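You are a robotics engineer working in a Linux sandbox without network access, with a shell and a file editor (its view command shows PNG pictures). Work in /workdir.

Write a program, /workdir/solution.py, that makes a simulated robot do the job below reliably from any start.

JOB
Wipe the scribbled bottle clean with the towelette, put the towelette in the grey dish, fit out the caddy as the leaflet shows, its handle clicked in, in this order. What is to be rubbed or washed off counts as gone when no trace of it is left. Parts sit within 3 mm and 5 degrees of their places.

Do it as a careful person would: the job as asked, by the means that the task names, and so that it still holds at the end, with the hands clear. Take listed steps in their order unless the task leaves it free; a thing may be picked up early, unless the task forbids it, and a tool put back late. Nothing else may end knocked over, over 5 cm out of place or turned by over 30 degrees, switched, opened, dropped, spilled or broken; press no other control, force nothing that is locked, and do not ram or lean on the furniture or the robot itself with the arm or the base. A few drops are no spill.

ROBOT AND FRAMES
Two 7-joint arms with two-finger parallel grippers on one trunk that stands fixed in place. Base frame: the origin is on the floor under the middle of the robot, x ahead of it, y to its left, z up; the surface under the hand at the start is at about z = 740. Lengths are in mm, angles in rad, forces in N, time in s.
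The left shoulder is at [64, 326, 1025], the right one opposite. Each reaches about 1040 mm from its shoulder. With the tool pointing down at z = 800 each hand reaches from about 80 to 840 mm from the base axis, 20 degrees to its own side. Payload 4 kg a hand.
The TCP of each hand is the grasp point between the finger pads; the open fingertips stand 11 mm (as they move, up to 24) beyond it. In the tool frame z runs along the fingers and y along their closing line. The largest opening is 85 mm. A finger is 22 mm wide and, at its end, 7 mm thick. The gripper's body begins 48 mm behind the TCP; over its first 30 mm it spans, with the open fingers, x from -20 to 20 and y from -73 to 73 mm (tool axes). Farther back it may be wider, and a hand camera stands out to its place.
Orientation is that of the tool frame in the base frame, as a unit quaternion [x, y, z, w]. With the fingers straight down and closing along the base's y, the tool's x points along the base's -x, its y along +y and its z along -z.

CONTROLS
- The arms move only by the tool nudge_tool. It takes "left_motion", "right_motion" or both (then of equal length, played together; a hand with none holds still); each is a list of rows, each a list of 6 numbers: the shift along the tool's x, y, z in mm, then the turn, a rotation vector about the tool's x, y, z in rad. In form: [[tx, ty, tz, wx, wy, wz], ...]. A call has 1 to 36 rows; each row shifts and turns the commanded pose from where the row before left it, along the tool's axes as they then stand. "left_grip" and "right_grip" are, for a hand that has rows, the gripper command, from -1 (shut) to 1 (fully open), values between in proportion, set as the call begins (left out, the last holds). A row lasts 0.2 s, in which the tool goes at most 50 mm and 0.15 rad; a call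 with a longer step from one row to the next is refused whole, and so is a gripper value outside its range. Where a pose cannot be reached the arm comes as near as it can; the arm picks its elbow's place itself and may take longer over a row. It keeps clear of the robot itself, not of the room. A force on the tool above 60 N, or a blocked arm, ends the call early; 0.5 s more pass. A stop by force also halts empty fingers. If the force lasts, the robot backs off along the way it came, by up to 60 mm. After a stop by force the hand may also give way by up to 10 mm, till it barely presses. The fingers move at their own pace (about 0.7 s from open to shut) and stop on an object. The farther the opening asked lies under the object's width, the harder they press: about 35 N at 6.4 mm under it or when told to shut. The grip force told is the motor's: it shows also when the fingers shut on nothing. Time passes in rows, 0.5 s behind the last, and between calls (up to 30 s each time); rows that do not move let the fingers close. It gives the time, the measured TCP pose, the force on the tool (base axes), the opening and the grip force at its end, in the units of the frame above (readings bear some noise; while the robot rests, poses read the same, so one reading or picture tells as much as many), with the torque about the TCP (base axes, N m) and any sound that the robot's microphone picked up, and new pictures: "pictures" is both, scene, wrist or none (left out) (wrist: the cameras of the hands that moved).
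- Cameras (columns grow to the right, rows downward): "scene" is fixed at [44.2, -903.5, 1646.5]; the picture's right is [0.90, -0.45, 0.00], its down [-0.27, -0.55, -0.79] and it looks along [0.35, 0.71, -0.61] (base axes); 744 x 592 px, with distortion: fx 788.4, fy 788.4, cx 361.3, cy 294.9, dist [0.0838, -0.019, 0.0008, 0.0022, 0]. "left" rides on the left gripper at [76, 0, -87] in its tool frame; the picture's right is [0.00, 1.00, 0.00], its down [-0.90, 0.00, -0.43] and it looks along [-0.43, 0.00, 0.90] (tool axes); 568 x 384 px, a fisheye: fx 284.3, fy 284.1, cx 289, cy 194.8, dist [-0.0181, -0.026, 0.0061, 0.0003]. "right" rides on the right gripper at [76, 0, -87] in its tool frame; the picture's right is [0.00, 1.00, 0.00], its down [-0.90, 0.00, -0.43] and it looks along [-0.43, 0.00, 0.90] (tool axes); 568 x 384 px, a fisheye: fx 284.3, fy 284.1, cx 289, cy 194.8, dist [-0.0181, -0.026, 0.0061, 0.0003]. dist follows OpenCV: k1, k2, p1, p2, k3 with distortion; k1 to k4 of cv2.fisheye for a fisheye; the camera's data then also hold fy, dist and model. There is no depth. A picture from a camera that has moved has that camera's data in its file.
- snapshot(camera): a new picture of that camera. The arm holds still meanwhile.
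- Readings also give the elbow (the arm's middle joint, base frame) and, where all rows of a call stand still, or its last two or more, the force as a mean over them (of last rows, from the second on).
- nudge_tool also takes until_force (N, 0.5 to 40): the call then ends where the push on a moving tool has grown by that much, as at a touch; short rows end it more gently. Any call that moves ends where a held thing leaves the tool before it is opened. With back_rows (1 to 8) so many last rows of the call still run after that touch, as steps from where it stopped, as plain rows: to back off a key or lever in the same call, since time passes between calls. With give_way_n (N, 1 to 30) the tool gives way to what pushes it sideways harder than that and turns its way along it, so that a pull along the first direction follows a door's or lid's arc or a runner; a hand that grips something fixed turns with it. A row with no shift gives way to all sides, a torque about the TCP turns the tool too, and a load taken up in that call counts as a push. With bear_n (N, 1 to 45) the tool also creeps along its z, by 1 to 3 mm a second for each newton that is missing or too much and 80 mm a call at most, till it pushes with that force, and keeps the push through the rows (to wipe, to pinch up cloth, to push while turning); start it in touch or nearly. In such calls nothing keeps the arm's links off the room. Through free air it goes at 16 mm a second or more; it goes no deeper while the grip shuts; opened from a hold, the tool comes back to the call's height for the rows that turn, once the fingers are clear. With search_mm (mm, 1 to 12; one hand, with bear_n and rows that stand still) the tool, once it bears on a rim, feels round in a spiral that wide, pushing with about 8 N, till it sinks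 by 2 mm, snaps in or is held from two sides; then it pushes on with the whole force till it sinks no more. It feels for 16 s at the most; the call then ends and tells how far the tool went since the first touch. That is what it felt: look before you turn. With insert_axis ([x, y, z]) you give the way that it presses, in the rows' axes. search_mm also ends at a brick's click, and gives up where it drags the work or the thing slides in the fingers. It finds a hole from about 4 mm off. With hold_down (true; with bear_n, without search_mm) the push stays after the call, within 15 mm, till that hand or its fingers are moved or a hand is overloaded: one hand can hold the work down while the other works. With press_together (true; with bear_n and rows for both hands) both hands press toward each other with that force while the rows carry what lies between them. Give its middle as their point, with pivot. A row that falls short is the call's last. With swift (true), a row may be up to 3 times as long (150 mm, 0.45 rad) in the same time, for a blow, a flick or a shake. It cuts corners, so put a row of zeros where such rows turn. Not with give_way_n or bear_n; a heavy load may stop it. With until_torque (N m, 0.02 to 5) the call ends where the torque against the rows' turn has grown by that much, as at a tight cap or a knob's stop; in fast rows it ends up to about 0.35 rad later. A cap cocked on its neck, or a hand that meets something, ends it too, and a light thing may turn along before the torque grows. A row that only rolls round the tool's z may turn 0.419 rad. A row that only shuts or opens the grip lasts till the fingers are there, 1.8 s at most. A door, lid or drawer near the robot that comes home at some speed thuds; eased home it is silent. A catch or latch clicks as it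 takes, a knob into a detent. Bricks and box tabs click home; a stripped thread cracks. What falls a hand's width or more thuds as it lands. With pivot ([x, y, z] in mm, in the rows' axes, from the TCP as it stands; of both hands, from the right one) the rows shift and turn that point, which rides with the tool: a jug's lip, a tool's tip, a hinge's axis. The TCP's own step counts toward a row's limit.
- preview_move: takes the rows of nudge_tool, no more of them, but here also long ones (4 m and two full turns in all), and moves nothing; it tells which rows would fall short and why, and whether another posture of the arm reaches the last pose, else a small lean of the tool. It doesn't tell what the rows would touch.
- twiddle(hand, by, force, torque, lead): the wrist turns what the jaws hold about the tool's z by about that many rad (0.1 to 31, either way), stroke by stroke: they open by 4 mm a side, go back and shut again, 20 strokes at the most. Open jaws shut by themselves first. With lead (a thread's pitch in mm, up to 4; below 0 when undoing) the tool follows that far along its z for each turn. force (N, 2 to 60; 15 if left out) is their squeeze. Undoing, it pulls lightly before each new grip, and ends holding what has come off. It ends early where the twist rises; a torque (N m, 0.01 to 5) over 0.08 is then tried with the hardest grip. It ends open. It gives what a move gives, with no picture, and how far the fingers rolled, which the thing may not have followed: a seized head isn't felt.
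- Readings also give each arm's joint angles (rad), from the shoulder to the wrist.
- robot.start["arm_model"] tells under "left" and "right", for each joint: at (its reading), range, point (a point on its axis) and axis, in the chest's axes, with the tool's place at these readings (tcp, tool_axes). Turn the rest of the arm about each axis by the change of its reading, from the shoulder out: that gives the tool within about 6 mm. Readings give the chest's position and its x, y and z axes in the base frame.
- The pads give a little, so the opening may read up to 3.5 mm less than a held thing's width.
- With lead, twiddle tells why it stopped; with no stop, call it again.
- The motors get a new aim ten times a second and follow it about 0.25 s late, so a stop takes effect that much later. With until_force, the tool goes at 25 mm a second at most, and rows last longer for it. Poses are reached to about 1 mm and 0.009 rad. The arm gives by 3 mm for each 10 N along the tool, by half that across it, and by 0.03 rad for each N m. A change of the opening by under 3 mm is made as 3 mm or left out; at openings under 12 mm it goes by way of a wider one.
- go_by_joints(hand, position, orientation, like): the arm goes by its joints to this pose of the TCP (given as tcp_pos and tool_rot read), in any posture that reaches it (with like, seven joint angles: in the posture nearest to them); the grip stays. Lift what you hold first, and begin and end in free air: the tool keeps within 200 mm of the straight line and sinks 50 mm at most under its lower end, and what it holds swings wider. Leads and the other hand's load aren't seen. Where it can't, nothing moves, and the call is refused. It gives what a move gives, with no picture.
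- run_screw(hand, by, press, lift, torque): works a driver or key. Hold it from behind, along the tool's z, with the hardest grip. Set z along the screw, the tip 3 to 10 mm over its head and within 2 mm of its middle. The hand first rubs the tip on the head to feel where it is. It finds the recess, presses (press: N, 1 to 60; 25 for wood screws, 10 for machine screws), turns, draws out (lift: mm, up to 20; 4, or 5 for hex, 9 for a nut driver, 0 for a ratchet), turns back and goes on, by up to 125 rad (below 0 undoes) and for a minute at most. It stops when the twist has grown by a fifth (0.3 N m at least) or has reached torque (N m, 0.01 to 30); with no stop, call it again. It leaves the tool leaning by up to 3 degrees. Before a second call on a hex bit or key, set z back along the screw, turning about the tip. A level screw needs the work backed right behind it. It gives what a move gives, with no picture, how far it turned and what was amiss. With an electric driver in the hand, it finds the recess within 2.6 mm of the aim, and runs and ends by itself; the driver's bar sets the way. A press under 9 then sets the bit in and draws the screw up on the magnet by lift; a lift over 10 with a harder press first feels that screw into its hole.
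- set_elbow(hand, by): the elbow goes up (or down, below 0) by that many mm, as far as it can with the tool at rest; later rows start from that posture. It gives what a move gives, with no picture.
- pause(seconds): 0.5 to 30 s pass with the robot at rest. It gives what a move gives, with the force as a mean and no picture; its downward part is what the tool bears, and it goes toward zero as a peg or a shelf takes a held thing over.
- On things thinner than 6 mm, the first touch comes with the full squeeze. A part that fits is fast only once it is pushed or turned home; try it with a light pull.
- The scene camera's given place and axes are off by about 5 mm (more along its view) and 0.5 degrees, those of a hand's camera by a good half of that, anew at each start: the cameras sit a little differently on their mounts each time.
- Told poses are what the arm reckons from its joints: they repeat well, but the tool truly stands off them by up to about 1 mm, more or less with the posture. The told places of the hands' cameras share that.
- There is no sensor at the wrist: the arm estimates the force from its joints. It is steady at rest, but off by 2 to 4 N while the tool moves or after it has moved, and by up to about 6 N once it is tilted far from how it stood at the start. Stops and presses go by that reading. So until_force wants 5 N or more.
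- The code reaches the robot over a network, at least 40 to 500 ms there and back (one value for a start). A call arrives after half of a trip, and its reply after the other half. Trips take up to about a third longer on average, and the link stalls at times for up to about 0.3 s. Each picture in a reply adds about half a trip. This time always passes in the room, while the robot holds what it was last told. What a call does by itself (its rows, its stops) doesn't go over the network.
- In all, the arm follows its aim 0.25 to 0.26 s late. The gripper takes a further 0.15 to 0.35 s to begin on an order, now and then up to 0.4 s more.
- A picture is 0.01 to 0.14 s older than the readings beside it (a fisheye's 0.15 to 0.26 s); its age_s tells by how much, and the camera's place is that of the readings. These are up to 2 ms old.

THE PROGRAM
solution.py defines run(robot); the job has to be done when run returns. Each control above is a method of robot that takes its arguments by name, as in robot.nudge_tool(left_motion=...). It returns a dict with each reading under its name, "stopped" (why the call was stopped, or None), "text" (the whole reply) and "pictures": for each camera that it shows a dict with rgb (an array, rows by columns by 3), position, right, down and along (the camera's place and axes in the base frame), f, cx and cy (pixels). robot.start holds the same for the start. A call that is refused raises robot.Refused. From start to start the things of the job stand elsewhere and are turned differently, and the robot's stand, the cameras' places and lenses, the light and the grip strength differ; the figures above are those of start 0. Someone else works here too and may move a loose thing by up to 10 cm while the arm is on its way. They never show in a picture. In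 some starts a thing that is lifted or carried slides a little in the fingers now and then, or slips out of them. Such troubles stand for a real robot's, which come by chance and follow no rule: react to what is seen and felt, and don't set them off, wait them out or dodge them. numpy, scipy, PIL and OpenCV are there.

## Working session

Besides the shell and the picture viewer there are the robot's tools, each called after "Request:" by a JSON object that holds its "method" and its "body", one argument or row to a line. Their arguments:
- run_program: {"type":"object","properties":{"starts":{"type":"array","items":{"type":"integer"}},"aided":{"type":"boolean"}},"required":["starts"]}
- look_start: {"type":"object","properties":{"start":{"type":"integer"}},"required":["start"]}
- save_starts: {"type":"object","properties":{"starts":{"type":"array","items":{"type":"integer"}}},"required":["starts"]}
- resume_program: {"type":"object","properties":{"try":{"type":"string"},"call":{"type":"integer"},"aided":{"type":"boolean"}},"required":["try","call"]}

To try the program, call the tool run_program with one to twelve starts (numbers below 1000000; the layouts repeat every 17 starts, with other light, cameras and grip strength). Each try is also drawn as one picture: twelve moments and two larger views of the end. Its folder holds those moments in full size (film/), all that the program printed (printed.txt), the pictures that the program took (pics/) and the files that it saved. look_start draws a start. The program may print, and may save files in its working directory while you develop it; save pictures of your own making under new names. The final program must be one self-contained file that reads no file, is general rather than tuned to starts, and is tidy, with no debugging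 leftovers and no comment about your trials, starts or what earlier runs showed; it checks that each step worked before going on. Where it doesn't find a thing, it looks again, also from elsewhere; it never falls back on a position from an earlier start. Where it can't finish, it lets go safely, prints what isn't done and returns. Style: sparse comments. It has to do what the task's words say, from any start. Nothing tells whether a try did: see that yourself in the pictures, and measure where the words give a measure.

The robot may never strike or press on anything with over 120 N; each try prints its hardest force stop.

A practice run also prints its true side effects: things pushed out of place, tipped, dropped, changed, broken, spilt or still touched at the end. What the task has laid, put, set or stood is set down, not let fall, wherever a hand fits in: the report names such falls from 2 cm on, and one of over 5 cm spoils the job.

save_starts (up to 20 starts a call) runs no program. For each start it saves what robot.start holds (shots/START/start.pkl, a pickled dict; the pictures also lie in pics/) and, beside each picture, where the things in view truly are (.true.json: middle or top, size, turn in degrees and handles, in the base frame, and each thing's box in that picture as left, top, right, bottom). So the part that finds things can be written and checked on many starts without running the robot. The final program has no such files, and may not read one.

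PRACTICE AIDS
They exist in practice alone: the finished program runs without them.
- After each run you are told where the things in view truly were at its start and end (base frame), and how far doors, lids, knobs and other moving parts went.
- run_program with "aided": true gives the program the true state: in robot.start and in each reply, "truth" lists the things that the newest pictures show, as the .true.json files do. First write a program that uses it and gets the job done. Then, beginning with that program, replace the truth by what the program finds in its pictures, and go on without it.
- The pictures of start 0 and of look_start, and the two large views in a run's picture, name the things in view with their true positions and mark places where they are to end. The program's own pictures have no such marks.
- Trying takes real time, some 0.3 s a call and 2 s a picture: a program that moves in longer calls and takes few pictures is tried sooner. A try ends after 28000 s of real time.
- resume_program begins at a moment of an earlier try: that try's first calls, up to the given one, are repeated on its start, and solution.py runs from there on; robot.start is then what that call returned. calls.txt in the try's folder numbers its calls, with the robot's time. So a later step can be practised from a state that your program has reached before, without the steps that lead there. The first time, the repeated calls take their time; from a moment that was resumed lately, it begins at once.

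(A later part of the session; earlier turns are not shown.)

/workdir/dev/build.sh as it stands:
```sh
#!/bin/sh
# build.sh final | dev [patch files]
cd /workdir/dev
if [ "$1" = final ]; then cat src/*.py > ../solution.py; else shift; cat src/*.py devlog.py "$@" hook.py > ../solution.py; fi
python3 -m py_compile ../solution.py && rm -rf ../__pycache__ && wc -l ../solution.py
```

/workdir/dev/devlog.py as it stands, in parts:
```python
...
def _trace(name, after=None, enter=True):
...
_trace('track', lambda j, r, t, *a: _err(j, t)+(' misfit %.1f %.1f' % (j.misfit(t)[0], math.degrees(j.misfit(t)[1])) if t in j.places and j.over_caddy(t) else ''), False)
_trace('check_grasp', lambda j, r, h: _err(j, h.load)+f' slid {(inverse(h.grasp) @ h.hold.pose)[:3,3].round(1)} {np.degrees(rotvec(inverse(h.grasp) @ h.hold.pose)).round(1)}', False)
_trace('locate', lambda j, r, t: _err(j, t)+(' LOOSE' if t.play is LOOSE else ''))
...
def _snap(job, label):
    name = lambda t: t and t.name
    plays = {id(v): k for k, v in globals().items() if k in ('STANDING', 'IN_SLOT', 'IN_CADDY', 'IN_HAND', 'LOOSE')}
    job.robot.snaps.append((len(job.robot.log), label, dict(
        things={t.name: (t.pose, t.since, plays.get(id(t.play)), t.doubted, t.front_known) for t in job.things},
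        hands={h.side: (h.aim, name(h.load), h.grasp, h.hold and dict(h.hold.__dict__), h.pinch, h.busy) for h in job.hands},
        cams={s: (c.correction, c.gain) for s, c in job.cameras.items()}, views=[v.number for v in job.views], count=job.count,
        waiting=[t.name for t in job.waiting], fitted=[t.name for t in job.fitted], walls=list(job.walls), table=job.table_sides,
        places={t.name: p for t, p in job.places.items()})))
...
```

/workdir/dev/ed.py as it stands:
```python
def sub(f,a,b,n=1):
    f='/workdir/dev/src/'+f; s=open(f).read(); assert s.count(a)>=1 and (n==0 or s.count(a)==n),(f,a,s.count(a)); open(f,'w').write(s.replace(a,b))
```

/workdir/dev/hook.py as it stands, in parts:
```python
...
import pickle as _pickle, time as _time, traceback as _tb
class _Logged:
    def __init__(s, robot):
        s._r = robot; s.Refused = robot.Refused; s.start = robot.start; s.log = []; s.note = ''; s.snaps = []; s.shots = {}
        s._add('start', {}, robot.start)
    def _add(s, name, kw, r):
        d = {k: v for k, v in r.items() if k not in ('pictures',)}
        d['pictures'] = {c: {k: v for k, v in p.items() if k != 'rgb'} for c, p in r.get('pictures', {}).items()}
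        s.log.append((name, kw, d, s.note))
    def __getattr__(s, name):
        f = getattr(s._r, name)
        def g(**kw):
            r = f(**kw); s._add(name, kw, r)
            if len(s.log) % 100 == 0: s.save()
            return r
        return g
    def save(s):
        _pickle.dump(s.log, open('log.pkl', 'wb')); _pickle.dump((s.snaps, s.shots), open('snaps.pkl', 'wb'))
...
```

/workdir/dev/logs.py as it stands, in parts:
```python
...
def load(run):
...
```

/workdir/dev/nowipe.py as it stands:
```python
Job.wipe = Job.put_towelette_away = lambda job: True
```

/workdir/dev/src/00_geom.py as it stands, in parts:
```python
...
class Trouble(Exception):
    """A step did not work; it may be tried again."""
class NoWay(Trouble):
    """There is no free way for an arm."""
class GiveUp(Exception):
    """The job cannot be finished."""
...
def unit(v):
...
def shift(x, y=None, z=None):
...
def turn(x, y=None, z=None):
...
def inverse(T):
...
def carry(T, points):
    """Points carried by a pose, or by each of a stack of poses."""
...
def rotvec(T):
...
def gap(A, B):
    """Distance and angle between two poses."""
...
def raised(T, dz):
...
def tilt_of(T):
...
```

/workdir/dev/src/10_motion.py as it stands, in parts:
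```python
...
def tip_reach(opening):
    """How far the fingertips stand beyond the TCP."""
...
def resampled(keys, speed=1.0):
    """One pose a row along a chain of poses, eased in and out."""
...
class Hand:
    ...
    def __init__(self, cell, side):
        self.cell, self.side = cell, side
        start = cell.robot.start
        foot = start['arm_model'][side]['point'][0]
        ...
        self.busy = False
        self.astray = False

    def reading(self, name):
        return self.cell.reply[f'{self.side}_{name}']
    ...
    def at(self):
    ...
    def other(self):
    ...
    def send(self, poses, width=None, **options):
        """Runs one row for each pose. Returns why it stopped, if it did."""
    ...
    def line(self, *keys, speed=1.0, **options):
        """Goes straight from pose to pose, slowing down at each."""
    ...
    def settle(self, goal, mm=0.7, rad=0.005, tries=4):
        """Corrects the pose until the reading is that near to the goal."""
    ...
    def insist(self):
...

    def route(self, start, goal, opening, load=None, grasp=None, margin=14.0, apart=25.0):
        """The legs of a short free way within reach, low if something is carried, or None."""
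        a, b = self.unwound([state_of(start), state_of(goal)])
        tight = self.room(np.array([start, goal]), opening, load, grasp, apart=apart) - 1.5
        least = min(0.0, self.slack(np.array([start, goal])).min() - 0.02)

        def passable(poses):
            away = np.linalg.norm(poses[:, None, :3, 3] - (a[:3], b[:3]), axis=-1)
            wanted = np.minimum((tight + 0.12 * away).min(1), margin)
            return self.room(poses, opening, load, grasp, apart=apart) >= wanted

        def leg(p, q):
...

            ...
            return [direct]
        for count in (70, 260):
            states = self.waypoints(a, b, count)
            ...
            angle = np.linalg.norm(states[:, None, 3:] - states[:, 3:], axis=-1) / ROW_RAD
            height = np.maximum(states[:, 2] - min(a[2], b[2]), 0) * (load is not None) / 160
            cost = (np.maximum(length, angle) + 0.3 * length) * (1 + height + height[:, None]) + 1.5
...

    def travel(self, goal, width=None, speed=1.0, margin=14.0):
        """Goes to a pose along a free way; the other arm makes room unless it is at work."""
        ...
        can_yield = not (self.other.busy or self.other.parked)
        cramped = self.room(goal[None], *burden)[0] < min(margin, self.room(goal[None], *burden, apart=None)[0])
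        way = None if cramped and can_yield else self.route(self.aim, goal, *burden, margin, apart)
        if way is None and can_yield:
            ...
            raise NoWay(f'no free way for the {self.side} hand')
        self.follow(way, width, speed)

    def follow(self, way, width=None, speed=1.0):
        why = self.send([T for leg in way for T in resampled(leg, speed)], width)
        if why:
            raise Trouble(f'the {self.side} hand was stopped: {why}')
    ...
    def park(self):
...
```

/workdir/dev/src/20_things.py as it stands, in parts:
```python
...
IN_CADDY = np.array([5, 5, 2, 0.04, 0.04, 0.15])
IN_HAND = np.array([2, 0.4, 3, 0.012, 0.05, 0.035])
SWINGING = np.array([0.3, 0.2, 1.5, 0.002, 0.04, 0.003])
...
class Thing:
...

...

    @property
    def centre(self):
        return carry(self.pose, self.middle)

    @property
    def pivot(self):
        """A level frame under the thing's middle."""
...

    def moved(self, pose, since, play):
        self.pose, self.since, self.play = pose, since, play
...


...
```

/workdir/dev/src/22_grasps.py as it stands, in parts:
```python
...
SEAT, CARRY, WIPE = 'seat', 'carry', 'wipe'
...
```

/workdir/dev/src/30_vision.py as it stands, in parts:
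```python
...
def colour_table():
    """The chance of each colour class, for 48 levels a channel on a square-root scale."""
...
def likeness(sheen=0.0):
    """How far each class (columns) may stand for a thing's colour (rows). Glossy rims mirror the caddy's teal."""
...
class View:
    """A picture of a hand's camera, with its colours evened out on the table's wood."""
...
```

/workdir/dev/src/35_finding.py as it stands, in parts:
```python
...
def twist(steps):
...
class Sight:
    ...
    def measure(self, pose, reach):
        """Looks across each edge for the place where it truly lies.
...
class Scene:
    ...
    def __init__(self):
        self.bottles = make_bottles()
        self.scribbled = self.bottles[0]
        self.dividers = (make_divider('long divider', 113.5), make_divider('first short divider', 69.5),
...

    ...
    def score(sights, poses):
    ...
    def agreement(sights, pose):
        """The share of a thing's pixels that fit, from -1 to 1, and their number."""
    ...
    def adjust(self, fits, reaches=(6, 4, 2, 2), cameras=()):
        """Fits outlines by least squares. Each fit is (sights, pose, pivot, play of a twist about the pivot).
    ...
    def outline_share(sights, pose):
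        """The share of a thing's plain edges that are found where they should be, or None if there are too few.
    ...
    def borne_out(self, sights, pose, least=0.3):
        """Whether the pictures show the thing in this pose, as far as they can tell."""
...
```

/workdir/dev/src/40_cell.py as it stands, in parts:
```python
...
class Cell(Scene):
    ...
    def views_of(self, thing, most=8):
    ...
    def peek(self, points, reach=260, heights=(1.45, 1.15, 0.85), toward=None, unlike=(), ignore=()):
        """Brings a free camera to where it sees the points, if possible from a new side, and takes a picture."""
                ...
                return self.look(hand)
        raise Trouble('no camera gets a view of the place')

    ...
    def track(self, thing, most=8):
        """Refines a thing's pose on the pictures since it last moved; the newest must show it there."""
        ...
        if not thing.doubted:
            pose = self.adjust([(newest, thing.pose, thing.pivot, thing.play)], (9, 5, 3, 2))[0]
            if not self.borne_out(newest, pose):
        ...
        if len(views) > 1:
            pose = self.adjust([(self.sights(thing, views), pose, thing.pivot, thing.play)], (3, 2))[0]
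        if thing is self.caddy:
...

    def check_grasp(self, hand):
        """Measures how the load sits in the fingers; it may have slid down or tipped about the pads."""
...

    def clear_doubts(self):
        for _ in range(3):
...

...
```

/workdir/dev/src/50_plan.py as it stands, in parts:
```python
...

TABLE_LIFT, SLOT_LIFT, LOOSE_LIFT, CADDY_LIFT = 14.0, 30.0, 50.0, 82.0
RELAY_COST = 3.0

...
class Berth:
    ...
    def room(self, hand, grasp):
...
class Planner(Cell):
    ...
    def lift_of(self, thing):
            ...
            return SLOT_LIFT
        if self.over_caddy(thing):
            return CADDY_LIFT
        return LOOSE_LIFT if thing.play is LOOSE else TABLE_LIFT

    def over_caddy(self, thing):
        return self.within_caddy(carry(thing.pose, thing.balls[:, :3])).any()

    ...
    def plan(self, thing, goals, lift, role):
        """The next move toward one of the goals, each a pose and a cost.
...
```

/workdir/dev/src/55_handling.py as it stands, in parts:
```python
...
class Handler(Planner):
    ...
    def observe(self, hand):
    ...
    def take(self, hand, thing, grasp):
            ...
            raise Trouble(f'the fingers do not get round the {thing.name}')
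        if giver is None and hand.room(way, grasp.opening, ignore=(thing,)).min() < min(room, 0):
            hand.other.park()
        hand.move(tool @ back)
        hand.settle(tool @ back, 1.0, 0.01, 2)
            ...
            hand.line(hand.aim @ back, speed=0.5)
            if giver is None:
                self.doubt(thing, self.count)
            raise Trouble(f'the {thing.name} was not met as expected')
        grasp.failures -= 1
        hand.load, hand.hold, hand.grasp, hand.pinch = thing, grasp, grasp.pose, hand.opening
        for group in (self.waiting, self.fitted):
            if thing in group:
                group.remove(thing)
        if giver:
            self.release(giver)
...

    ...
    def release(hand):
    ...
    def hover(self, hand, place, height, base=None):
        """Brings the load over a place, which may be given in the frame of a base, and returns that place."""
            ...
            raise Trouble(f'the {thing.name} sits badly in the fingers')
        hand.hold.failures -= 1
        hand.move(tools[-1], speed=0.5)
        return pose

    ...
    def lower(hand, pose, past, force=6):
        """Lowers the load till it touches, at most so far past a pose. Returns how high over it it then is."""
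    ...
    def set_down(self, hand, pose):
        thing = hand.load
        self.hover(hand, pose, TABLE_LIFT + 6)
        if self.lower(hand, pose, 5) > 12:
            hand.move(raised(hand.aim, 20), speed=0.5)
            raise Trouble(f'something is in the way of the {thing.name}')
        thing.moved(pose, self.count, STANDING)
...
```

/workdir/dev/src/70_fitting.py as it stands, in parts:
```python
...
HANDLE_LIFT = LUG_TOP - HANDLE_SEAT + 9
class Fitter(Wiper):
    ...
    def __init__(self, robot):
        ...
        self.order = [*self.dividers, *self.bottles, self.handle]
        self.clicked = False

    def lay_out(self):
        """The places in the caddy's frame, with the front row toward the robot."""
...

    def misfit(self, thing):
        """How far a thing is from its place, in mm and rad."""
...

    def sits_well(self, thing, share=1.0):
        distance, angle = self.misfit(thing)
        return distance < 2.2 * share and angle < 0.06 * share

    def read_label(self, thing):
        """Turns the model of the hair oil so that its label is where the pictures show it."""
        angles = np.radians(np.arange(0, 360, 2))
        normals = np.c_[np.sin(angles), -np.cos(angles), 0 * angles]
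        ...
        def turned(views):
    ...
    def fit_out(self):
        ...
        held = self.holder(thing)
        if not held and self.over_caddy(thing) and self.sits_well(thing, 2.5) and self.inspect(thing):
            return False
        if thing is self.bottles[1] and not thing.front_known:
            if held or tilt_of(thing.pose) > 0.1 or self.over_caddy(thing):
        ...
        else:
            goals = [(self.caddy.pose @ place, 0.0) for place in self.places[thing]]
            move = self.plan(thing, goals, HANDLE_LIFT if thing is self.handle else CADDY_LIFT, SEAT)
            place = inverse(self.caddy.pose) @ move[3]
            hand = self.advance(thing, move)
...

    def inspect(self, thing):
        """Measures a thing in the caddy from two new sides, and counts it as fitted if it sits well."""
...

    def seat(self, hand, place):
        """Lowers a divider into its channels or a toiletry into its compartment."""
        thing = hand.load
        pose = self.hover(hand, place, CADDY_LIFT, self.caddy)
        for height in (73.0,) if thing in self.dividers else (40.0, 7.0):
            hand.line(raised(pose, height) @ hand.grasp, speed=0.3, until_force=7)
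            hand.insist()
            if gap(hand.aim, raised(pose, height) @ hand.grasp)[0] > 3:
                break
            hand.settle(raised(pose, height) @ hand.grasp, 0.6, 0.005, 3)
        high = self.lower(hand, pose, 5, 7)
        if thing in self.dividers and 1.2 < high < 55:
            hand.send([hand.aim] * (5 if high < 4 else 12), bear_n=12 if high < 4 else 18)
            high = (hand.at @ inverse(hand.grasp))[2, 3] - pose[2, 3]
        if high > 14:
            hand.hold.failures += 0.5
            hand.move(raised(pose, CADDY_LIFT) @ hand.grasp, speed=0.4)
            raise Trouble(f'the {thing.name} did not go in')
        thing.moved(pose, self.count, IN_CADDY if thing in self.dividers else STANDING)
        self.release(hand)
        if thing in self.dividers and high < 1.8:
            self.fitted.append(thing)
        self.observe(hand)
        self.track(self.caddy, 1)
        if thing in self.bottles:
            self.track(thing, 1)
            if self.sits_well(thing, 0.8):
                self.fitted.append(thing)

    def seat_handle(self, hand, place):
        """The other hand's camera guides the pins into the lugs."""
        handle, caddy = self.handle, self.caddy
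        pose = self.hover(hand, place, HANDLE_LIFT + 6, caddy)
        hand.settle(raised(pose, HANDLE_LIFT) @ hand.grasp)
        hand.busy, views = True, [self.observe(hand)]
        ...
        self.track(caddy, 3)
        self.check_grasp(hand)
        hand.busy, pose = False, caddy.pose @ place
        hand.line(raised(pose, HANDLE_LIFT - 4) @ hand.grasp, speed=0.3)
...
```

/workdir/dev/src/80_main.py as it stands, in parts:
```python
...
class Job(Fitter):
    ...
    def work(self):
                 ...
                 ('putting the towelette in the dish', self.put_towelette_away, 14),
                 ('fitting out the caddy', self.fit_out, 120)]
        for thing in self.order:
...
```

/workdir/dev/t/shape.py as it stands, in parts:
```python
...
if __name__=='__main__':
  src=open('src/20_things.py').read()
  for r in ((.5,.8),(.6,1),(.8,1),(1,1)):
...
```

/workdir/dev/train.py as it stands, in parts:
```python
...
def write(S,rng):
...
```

View /tmp/a.png

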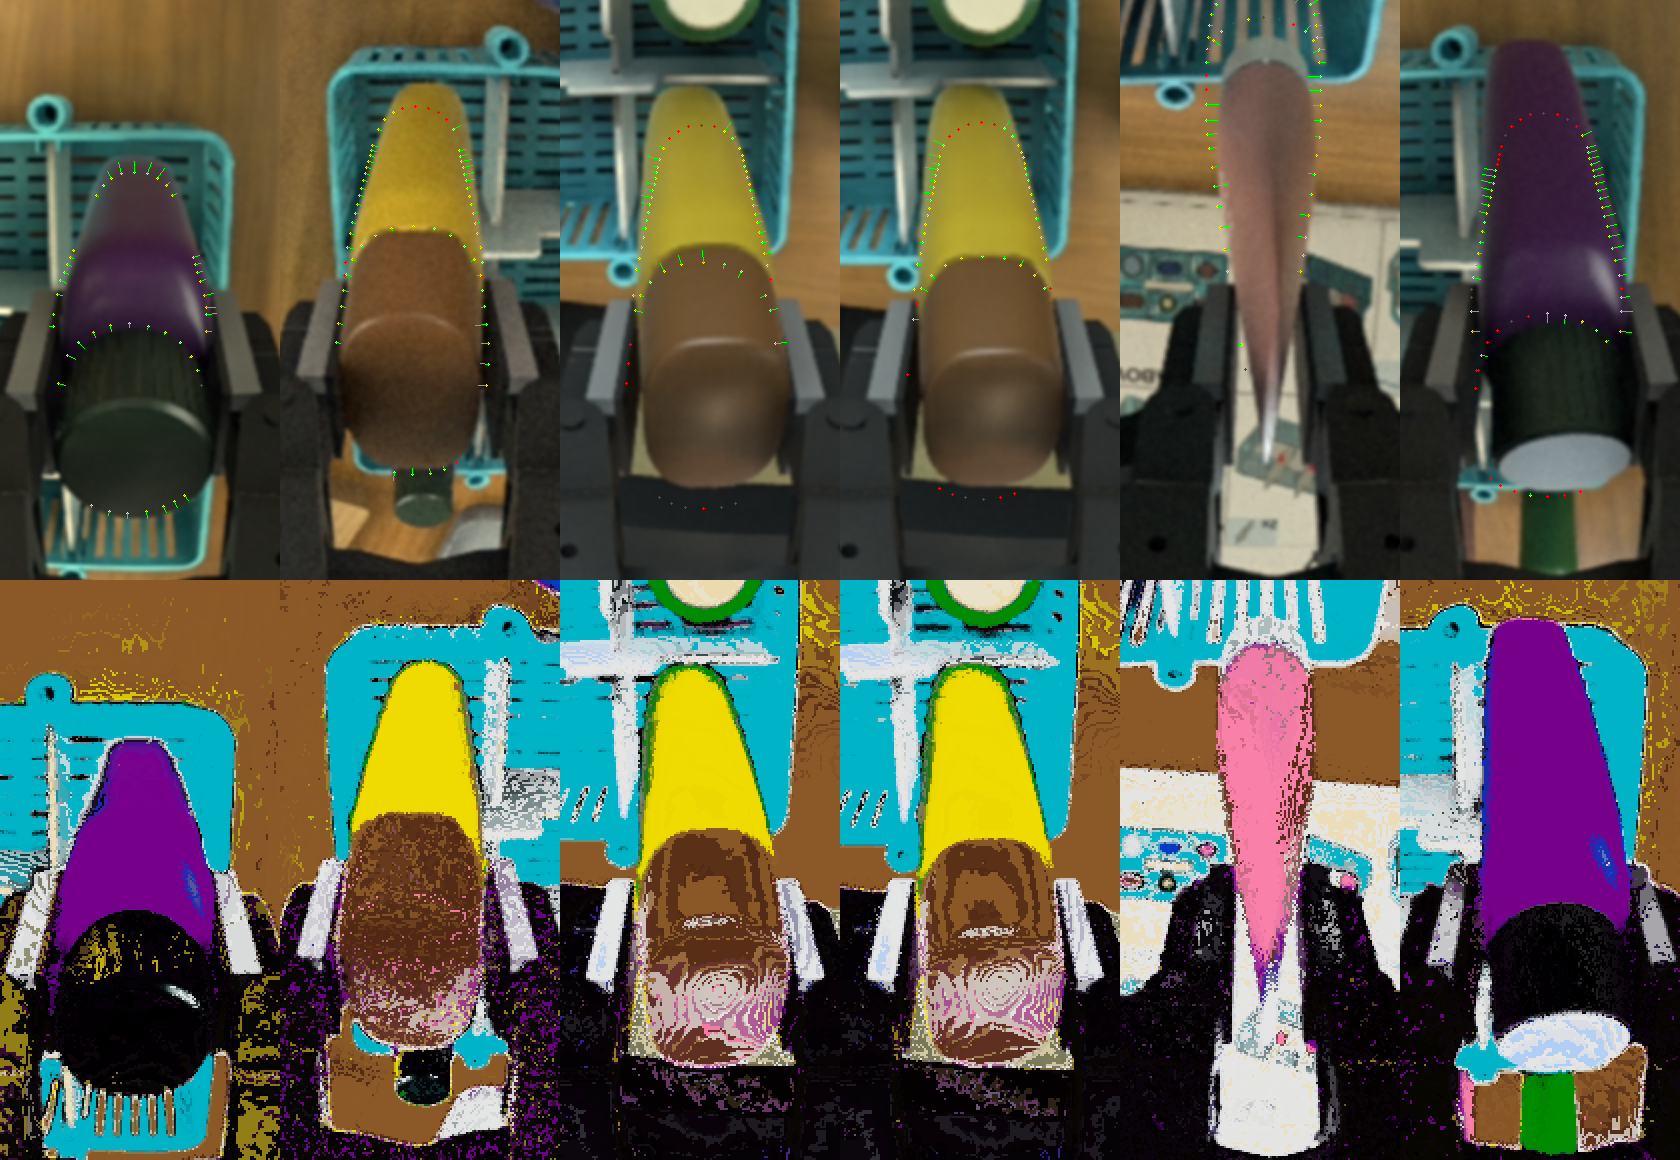

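```bash
cd /workdir/dev; python3 - <<'E'
from ed import sub
f='src/40_cell.py'; s=open(f).read()
a=s.index('    def check_grasp'); b=s.index('    def clear_doubts')
s=s[:a]+'''    def hangs_still(self, hand):
        """Whether the hand's own picture shows both ends of its load where they were."""
        thing = hand.load
        points, ways, off, weight = self.sights(thing, self.views[-1:])[0].measure(thing.pose, 5)
        ends = np.abs(unit(ways) @ hand.at[:3, 1]) < 0.6
        far = np.linalg.norm(points - hand.at[:3, 3], axis=1) > 50
        hits = (weight > 0) & (np.abs(off) < 3.5)
        return all(hits[ends & part].mean() > 0.45 for part in (far, ~far) if (ends & part).sum() > 3) and hits.any()

    def side_view(self, hand):
        """The other hand's camera looks at the load from beside the fingers, if it can."""
        thing, busy = hand.load, hand.busy
        way = hand.at[:3, 1] * np.sign(hand.at[:2, 1] @ (hand.other.rest - hand.at)[:2, 3])
        points = carry(thing.pose, thing.middle * np.array([(1, 1, 0.1), (1, 1, 0.6), (1, 1, 1.1)]))
        hand.busy = True
        try:
            self.peek(points, 210, (0.25, 0.5, 0.8), math.atan2(way[1], way[0]), ignore=(thing,))
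        except NoWay:
            pass
        finally:
            hand.busy = busy

    def check_grasp(self, hand, wary=False):
        """Measures how the load sits in the fingers; it may have slid down or tipped about the pads."""
        thing, tool = hand.load, hand.at
        if thing in self.bottles and not wary and self.hangs_still(hand):
            return
        if thing in self.bottles:
            self.side_view(hand)
        sights = self.sights(thing, self.views_of(thing, 4))
        pads = tool @ shift(0, 0, tip_reach(hand.opening) - 14) @ turn(0, math.atan2(-tool[2, 0], -tool[2, 2]), 0)
        steps = np.array([(0, 0, slide, 0, tip, 0) for tip in np.arange(-12, 13) * 0.04
                          for slide in np.arange(-10, 52, 2.0)])
        poses = pads @ twist(steps) @ inverse(pads) @ thing.pose
        pixels = self.agreement(sights, thing.pose)[1]
        scores = self.score(sights, poses) / max(pixels, 1) - np.abs(steps) @ (0, 0, 0.002, 0, 0.3, 0)
        starts = thing.pose, poses[np.where(steps[:, 4] == 0, scores, -np.inf).argmax()], poses[scores.argmax()]
        play = SWINGING if thing in self.bottles and len(sights) == 1 else IN_HAND
        fits = [self.adjust([(sights, pose, pads, play)], (6, 4, 3, 2))[0] for pose in starts]
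        merits = [(self.outline_share(sights, pose) or 0) + self.agreement(sights, pose)[0] / 2 for pose in fits]
        pose = fits[np.argmax(np.add(merits, (0.08, 0.03, 0)))]
        hand.astray = pixels > 300 and not self.borne_out(sights, pose, 0.25)
        if hand.astray:
            raise Trouble(f'the {thing.name} hangs awry in the fingers')
        change = inverse(pads) @ pose @ inverse(thing.pose) @ pads
        if thing in self.bottles and np.linalg.norm(rotvec(change)) < 0.04 and abs(change[0, 3]) < 2.5:
            pose = shift(pads[:3, 2] * change[2, 3]) @ thing.pose
        thing.pose, hand.grasp = pose, inverse(pose) @ tool

'''+s[b:]
open(f,'w').write(s)
sub('40_cell.py',"raise Trouble('no camera gets a view of the place')","raise NoWay('no camera gets a view of the place')")
sub('40_cell.py',"pose = self.adjust([(newest, thing.pose, thing.pivot, thing.play)]","pose = self.adjust([(newest, thing.pose, thing.pivot, thing.freedom)]")
sub('40_cell.py',"pose, thing.pivot, thing.play)], (3, 2))[0]","pose, thing.pivot, thing.freedom)], (3, 2))[0]")
sub('20_things.py','''    def moved(self''','''    @property
    def freedom(self):
        """The play for refining the pose; an outline does not tell how a round bottle is turned."""
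        return self.play * (1, 1, 1, 1, 1, 0.002 if self.round and tilt_of(self.pose) < 0.3 else 1)

    def moved(self''')
# roomy carries
sub('10_motion.py','''    def route(self, start, goal, opening, load=None, grasp=None, margin=14.0, apart=25.0):
        """The legs of a short free way within reach, low if something is carried, or None."""
''','''    def route(self, start, goal, opening, load=None, grasp=None, apart=25.0):
        """The legs of a short free way within reach, or None. A load gets room to slide down, if there is any."""
        roomy = load and self.way(start, goal, (opening, load, grasp), apart, 38.0, 0.5, (110,))
        return roomy or self.way(start, goal, (opening, load, grasp), apart, 14.0, 0.12, (70, 260))

    def way(self, start, goal, burden, apart, margin, ramp, counts):
''')
sub('10_motion.py',"tight = self.room(np.array([start, goal]), opening, load, grasp, apart=apart) - 1.5","tight = self.room(np.array([start, goal]), *burden, apart=apart) - 1.5")
sub('10_motion.py','''            wanted = np.minimum((tight + 0.12 * away).min(1), margin)
            return self.room(poses, opening, load, grasp, apart=apart) >= wanted
''','''            wanted = np.minimum((tight + np.maximum(0.12 * away, ramp * (away - 25))).min(1), margin)
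            return self.room(poses, *burden, apart=apart) >= wanted
''')
sub('10_motion.py',"for count in (70, 260):","for count in counts:")
sub('10_motion.py',"(load is not None) / 160","(burden[1] is not None) / 160")
sub('10_motion.py',"def travel(self, goal, width=None, speed=1.0, margin=14.0):","def travel(self, goal, width=None):")
sub('10_motion.py',"< min(margin, self.room(goal[None]","< min(14, self.room(goal[None]")
sub('10_motion.py',"*burden, margin, apart)","*burden, apart)",2)
sub('10_motion.py','''        self.follow(way, width, speed)

    def follow(self, way, width=None, speed=1.0):
        why = self.send([T for leg in way for T in resampled(leg, speed)], width)
''','''        self.follow(way, width)

    def claim(self, poses, opening, ignore):
        """Has the other arm make room if it is in the way of these poses."""
        free = [self.room(poses, opening, ignore=ignore, apart=apart).min() for apart in (8.0, None)]
        if free[0] < min(free[1], 0):
            self.other.park()

    def follow(self, way, width=None):
        why = self.send([T for leg in way for T in resampled(leg)], width)
''')
sub('55_handling.py','''        if giver is None and hand.room(way, grasp.opening, ignore=(thing,)).min() < min(room, 0):
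            hand.other.park()
''','''        if giver is None:
            hand.claim(way, grasp.opening, (thing,))
''')
sub('55_handling.py','''            self.check_grasp(hand)
            distance, angle''','''            self.check_grasp(hand, hand.wary)
            hand.wary = False
            distance, angle''')
sub('55_handling.py','''        hand.hold.failures -= 1
        hand.move(tools''','''        hand.hold.failures -= 1
        hand.claim(tools, hand.hold.opening, (thing,))
        hand.move(tools''')
sub('55_handling.py','''        self.hover(hand, pose, TABLE_LIFT + 6)
        if self.lower(hand, pose, 5) > 12:
            hand.move(raised(hand.aim, 20), speed=0.5)
''','''        self.hover(hand, pose, TABLE_LIFT + SLIDE)
        if self.lower(hand, pose, 15) > 12:
            hand.wary = True
            hand.move(raised(hand.aim, 20), speed=0.5)
''')
sub('10_motion.py','''        self.astray = False
''','''        self.astray = False
        self.wary = False
''')
sub('50_plan.py','''TABLE_LIFT, SLOT_LIFT, LOOSE_LIFT, CADDY_LIFT = 14.0, 30.0, 50.0, 82.0
''','''NUDGE_LIFT, TABLE_LIFT, SLOT_LIFT, LOOSE_LIFT, CADDY_LIFT = 3.0, 14.0, 30.0, 50.0, 82.0
SLIDE = 30.0
''')
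sub('50_plan.py','''        if self.over_caddy(thing):
            return CADDY_LIFT
''','''        if self.over_caddy(thing):
            return NUDGE_LIFT if self.nearly_placed(thing) else CADDY_LIFT
''')
sub('50_plan.py','''    def over_caddy(self''','''    def nearest_place(self, thing):
        local = inverse(self.caddy.pose) @ thing.pose
        return min(self.places[thing], key=lambda place: gap(place, local)[1])

    def misfit(self, thing):
        """How far a thing is from its place, in mm and rad."""
        local, place = inverse(self.caddy.pose) @ thing.pose, self.nearest_place(thing)
        angle = tilt_of(local) if thing.round else gap(place, local)[1]
        return np.linalg.norm(carry(local, thing.middle) - carry(place, thing.middle)), angle

    def nearly_placed(self, thing):
        """Whether a toiletry stands in its own compartment."""
        return thing in self.bottles and tilt_of(thing.pose) < 0.1 and self.misfit(thing)[0] < 18

    def over_caddy(self''')
f='src/70_fitting.py'; s=open(f).read()
a=s.index('    def misfit'); b=s.index('    def read_label')
s=s[:a]+'''    def sits_well(self, thing, share=1.0):
        """The limits widen toward those of the job with every try."""
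        distance, angle = self.misfit(thing)
        share *= 1 + 0.07 * max(self.tries[thing] - 1, 0)
        return distance < 2.0 * share and angle < 0.055 * share

'''+s[b:]
open(f,'w').write(s)
sub('70_fitting.py','''        self.clicked = False

    def lay''','''        self.tries = dict.fromkeys(self.order, 0)
        self.clicked = False

    def lay''')
sub('70_fitting.py','''        if not held and self.over_caddy(thing) and self.sits_well(thing, 2.5) and self.inspect(thing):
            return False
''','''        if self.tries[thing] > 11:
            raise GiveUp(f'the {thing.name} does not get into its place')
        close = self.nearly_placed(thing) or self.over_caddy(thing) and self.sits_well(thing, 3)
        if close and not held and (thing.front_known or thing is not self.bottles[1]) and self.inspect(thing):
            return False
''')
sub('70_fitting.py','''            goals = [(self.caddy.pose @ place, 0.0) for place in self.places[thing]]
            move = self.plan(thing, goals, HANDLE_LIFT if thing is self.handle else CADDY_LIFT, SEAT)
''','''            places = [self.nearest_place(thing)] if self.nearly_placed(thing) else self.places[thing]
            goals = [(self.caddy.pose @ place, 0.0) for place in places]
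            move = self.plan(thing, goals, self.hovering(thing), SEAT)
''')
sub('70_fitting.py','''    def inspect(self''','''    def hovering(self, thing):
        """How high over its place a thing is brought."""
        if thing is self.handle:
            return HANDLE_LIFT + 6
        if self.nearly_placed(thing):
            return NUDGE_LIFT
        return CADDY_LIFT + (SLIDE if thing in self.bottles else SLIDE / 3)

    def inspect(self''')
a=open(f).read(); i=a.index('    def seat(self'); j=a.index('    def seat_handle')
a=a[:i]+'''    def seat(self, hand, place):
        """Lowers a divider into its channels or a toiletry into its compartment."""
        thing, height = hand.load, self.hovering(hand.load)
        self.tries[thing] += 1
        if height == NUDGE_LIFT:
            pose, stops = self.caddy.pose @ place, (NUDGE_LIFT,)
        else:
            pose, stops = self.hover(hand, place, height, self.caddy), (73.0,) if thing in self.dividers else (7.0,)
        for stop in stops:
            if not hand.line(raised(pose, stop) @ hand.grasp, speed=0.3, until_force=7):
                hand.settle(raised(pose, stop) @ hand.grasp, 0.6, 0.005, 3)
            hand.insist()
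        high = self.lower(hand, pose, 5 if thing in self.dividers else 18, 6)
        if thing in self.dividers and 1.2 < high < 55:
            hand.send([hand.aim] * (5 if high < 4 else 12), bear_n=12 if high < 4 else 18)
            high = (hand.at @ inverse(hand.grasp))[2, 3] - pose[2, 3]
        if high > (14 if thing in self.dividers else 24):
            hand.hold.failures += 0.5
            hand.wary = True
            hand.move(raised(pose, CADDY_LIFT) @ hand.grasp, speed=0.4)
            raise Trouble(f'the {thing.name} did not go in')
        thing.moved(pose, self.count, IN_CADDY if thing in self.dividers else IN_COMPARTMENT)
        self.release(hand)
        if thing in self.dividers and high < 1.8:
            self.fitted.append(thing)
        self.observe(hand)
        self.track(self.caddy, 1)
        if thing in self.bottles:
            self.track(thing, 1)

'''+a[j:]
a=a.replace('''            pose, stops = self.caddy.pose @ place, (NUDGE_LIFT,)
        else:
            pose, stops = self.hover(hand, place, height, self.caddy), (73.0,) if thing in self.dividers else (7.0,)
        for stop in stops:
            if not hand.line(raised(pose, stop) @ hand.grasp, speed=0.3, until_force=7):
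                hand.settle(raised(pose, stop) @ hand.grasp, 0.6, 0.005, 3)
            hand.insist()
''','''            pose = self.caddy.pose @ place
        else:
            pose, height = self.hover(hand, place, height, self.caddy), 73.0 if thing in self.dividers else 7.0
        if not hand.line(raised(pose, height) @ hand.grasp, speed=0.3, until_force=7):
            hand.settle(raised(pose, height) @ hand.grasp, 0.6, 0.005, 3)
        hand.insist()
''').replace("self.hover(hand, place, HANDLE_LIFT + 6, caddy)","self.hover(hand, place, self.hovering(handle), caddy)").replace('''        handle, caddy = self.handle, self.caddy
''','''        handle, caddy = self.handle, self.caddy
        self.tries[handle] += 1
''')
open(f,'w').write(a)
sub('20_things.py','IN_HAND = np','IN_COMPARTMENT = np.array([20, 20, 0.5, 0.01, 0.01, 0.5])\nIN_HAND = np')
sub('55_handling.py',"""        if giver is None:
            hand.move(raised(hand.aim, lift), speed=0.4)
""","""        if giver is None:
            hand.move(raised(hand.aim, lift), speed=0.4)
            thing.pose = hand.at @ inverse(hand.grasp)
""")
sub('80_main.py',"self.fit_out, 120)","self.fit_out, 90)")
s=open('devlog.py').read()
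s=s.replace("_trace('check_grasp', lambda j, r, h:","_trace('side_view'); _trace('check_grasp', lambda j, r, h, *a:").replace("'IN_HAND', 'LOOSE')","'IN_HAND', 'LOOSE', 'IN_COMPARTMENT')")
open('devlog.py','w').write(s)
s=open('hook.py').read()
s=s.replace("            r = f(**kw);","            if len(s.log) > _LIMIT[0]: raise SystemError('dev call limit')\n            r = f(**kw);").replace("class _Logged:","_LIMIT = globals().get('_LIMIT', [750])\nclass _Logged:")
open('hook.py','w').write(s)
E
cat > t/cgev2.py <<'E'
import sys; sys.path.insert(0,'/workdir/dev')
from lab import *
View.table=colour_table(); View.match=View.table@likeness().T; View.rim=View.table@likeness(0.66).T
for run,n,side,J,t,d in pickle.load(open('/tmp/cg.pkl','rb')):
    h=getattr(J,side); th=h.load; h.grasp=h.hold.pose; th.pose=h.at@inverse(h.grasp); th.since=0
    calm=t['tilt']<=2 and abs(d[0])<3 and abs(d[2])<5; s=J.hangs_still(h)
    if calm!=s: print(run[-1],n,th.name[:9],d.round(),t['tilt'],'still' if s else 'moved')
E
python3 t/cgev2.py; ./build.sh dev nowipe.py
```

```text
0 132 hair oil [-0. -0.  1.] 0 moved
0 155 hair oil [-1. -0. -2.] 0 moved
2 966 hand crea [-2. -1. -0.] 1 moved
3 85 condition [-0.  0.  3.] 1 moved
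3 979 condition [0. 0. 4.] 1 moved
4 1181 bath foam [ 2. -0.  4.] 2 moved
4 2838 hand crea [-1.  0.  3.] 19 still
6 1974 condition [ 1. -1.  4.] 0 moved
2827 ../solution.py
```

```bash
cd /workdir/dev; python3 - <<'E'
from ed import sub
sub('55_handling.py',"""        for group in (self.waiting, self.fitted):
            if thing in group:
                group.remove(thing)
        if giver:""","""        hand.wary = thing is self.tube
        for group in (self.waiting, self.fitted):
            if thing in group:
                group.remove(thing)
        if giver:""")
sub('35_finding.py',"self.scribbled = self.bottles[0]","self.scribbled, self.oil, _, self.tube = self.bottles[:4]")
sub('70_fitting.py',"self.bottles[1]","self.oil",0)
E
echo "_LIMIT = [560]" >> nowipe.py; ./build.sh dev nowipe.py; rm -rf ../runs/013_start[567]/pics
```

```text
2829 ../solution.py
```

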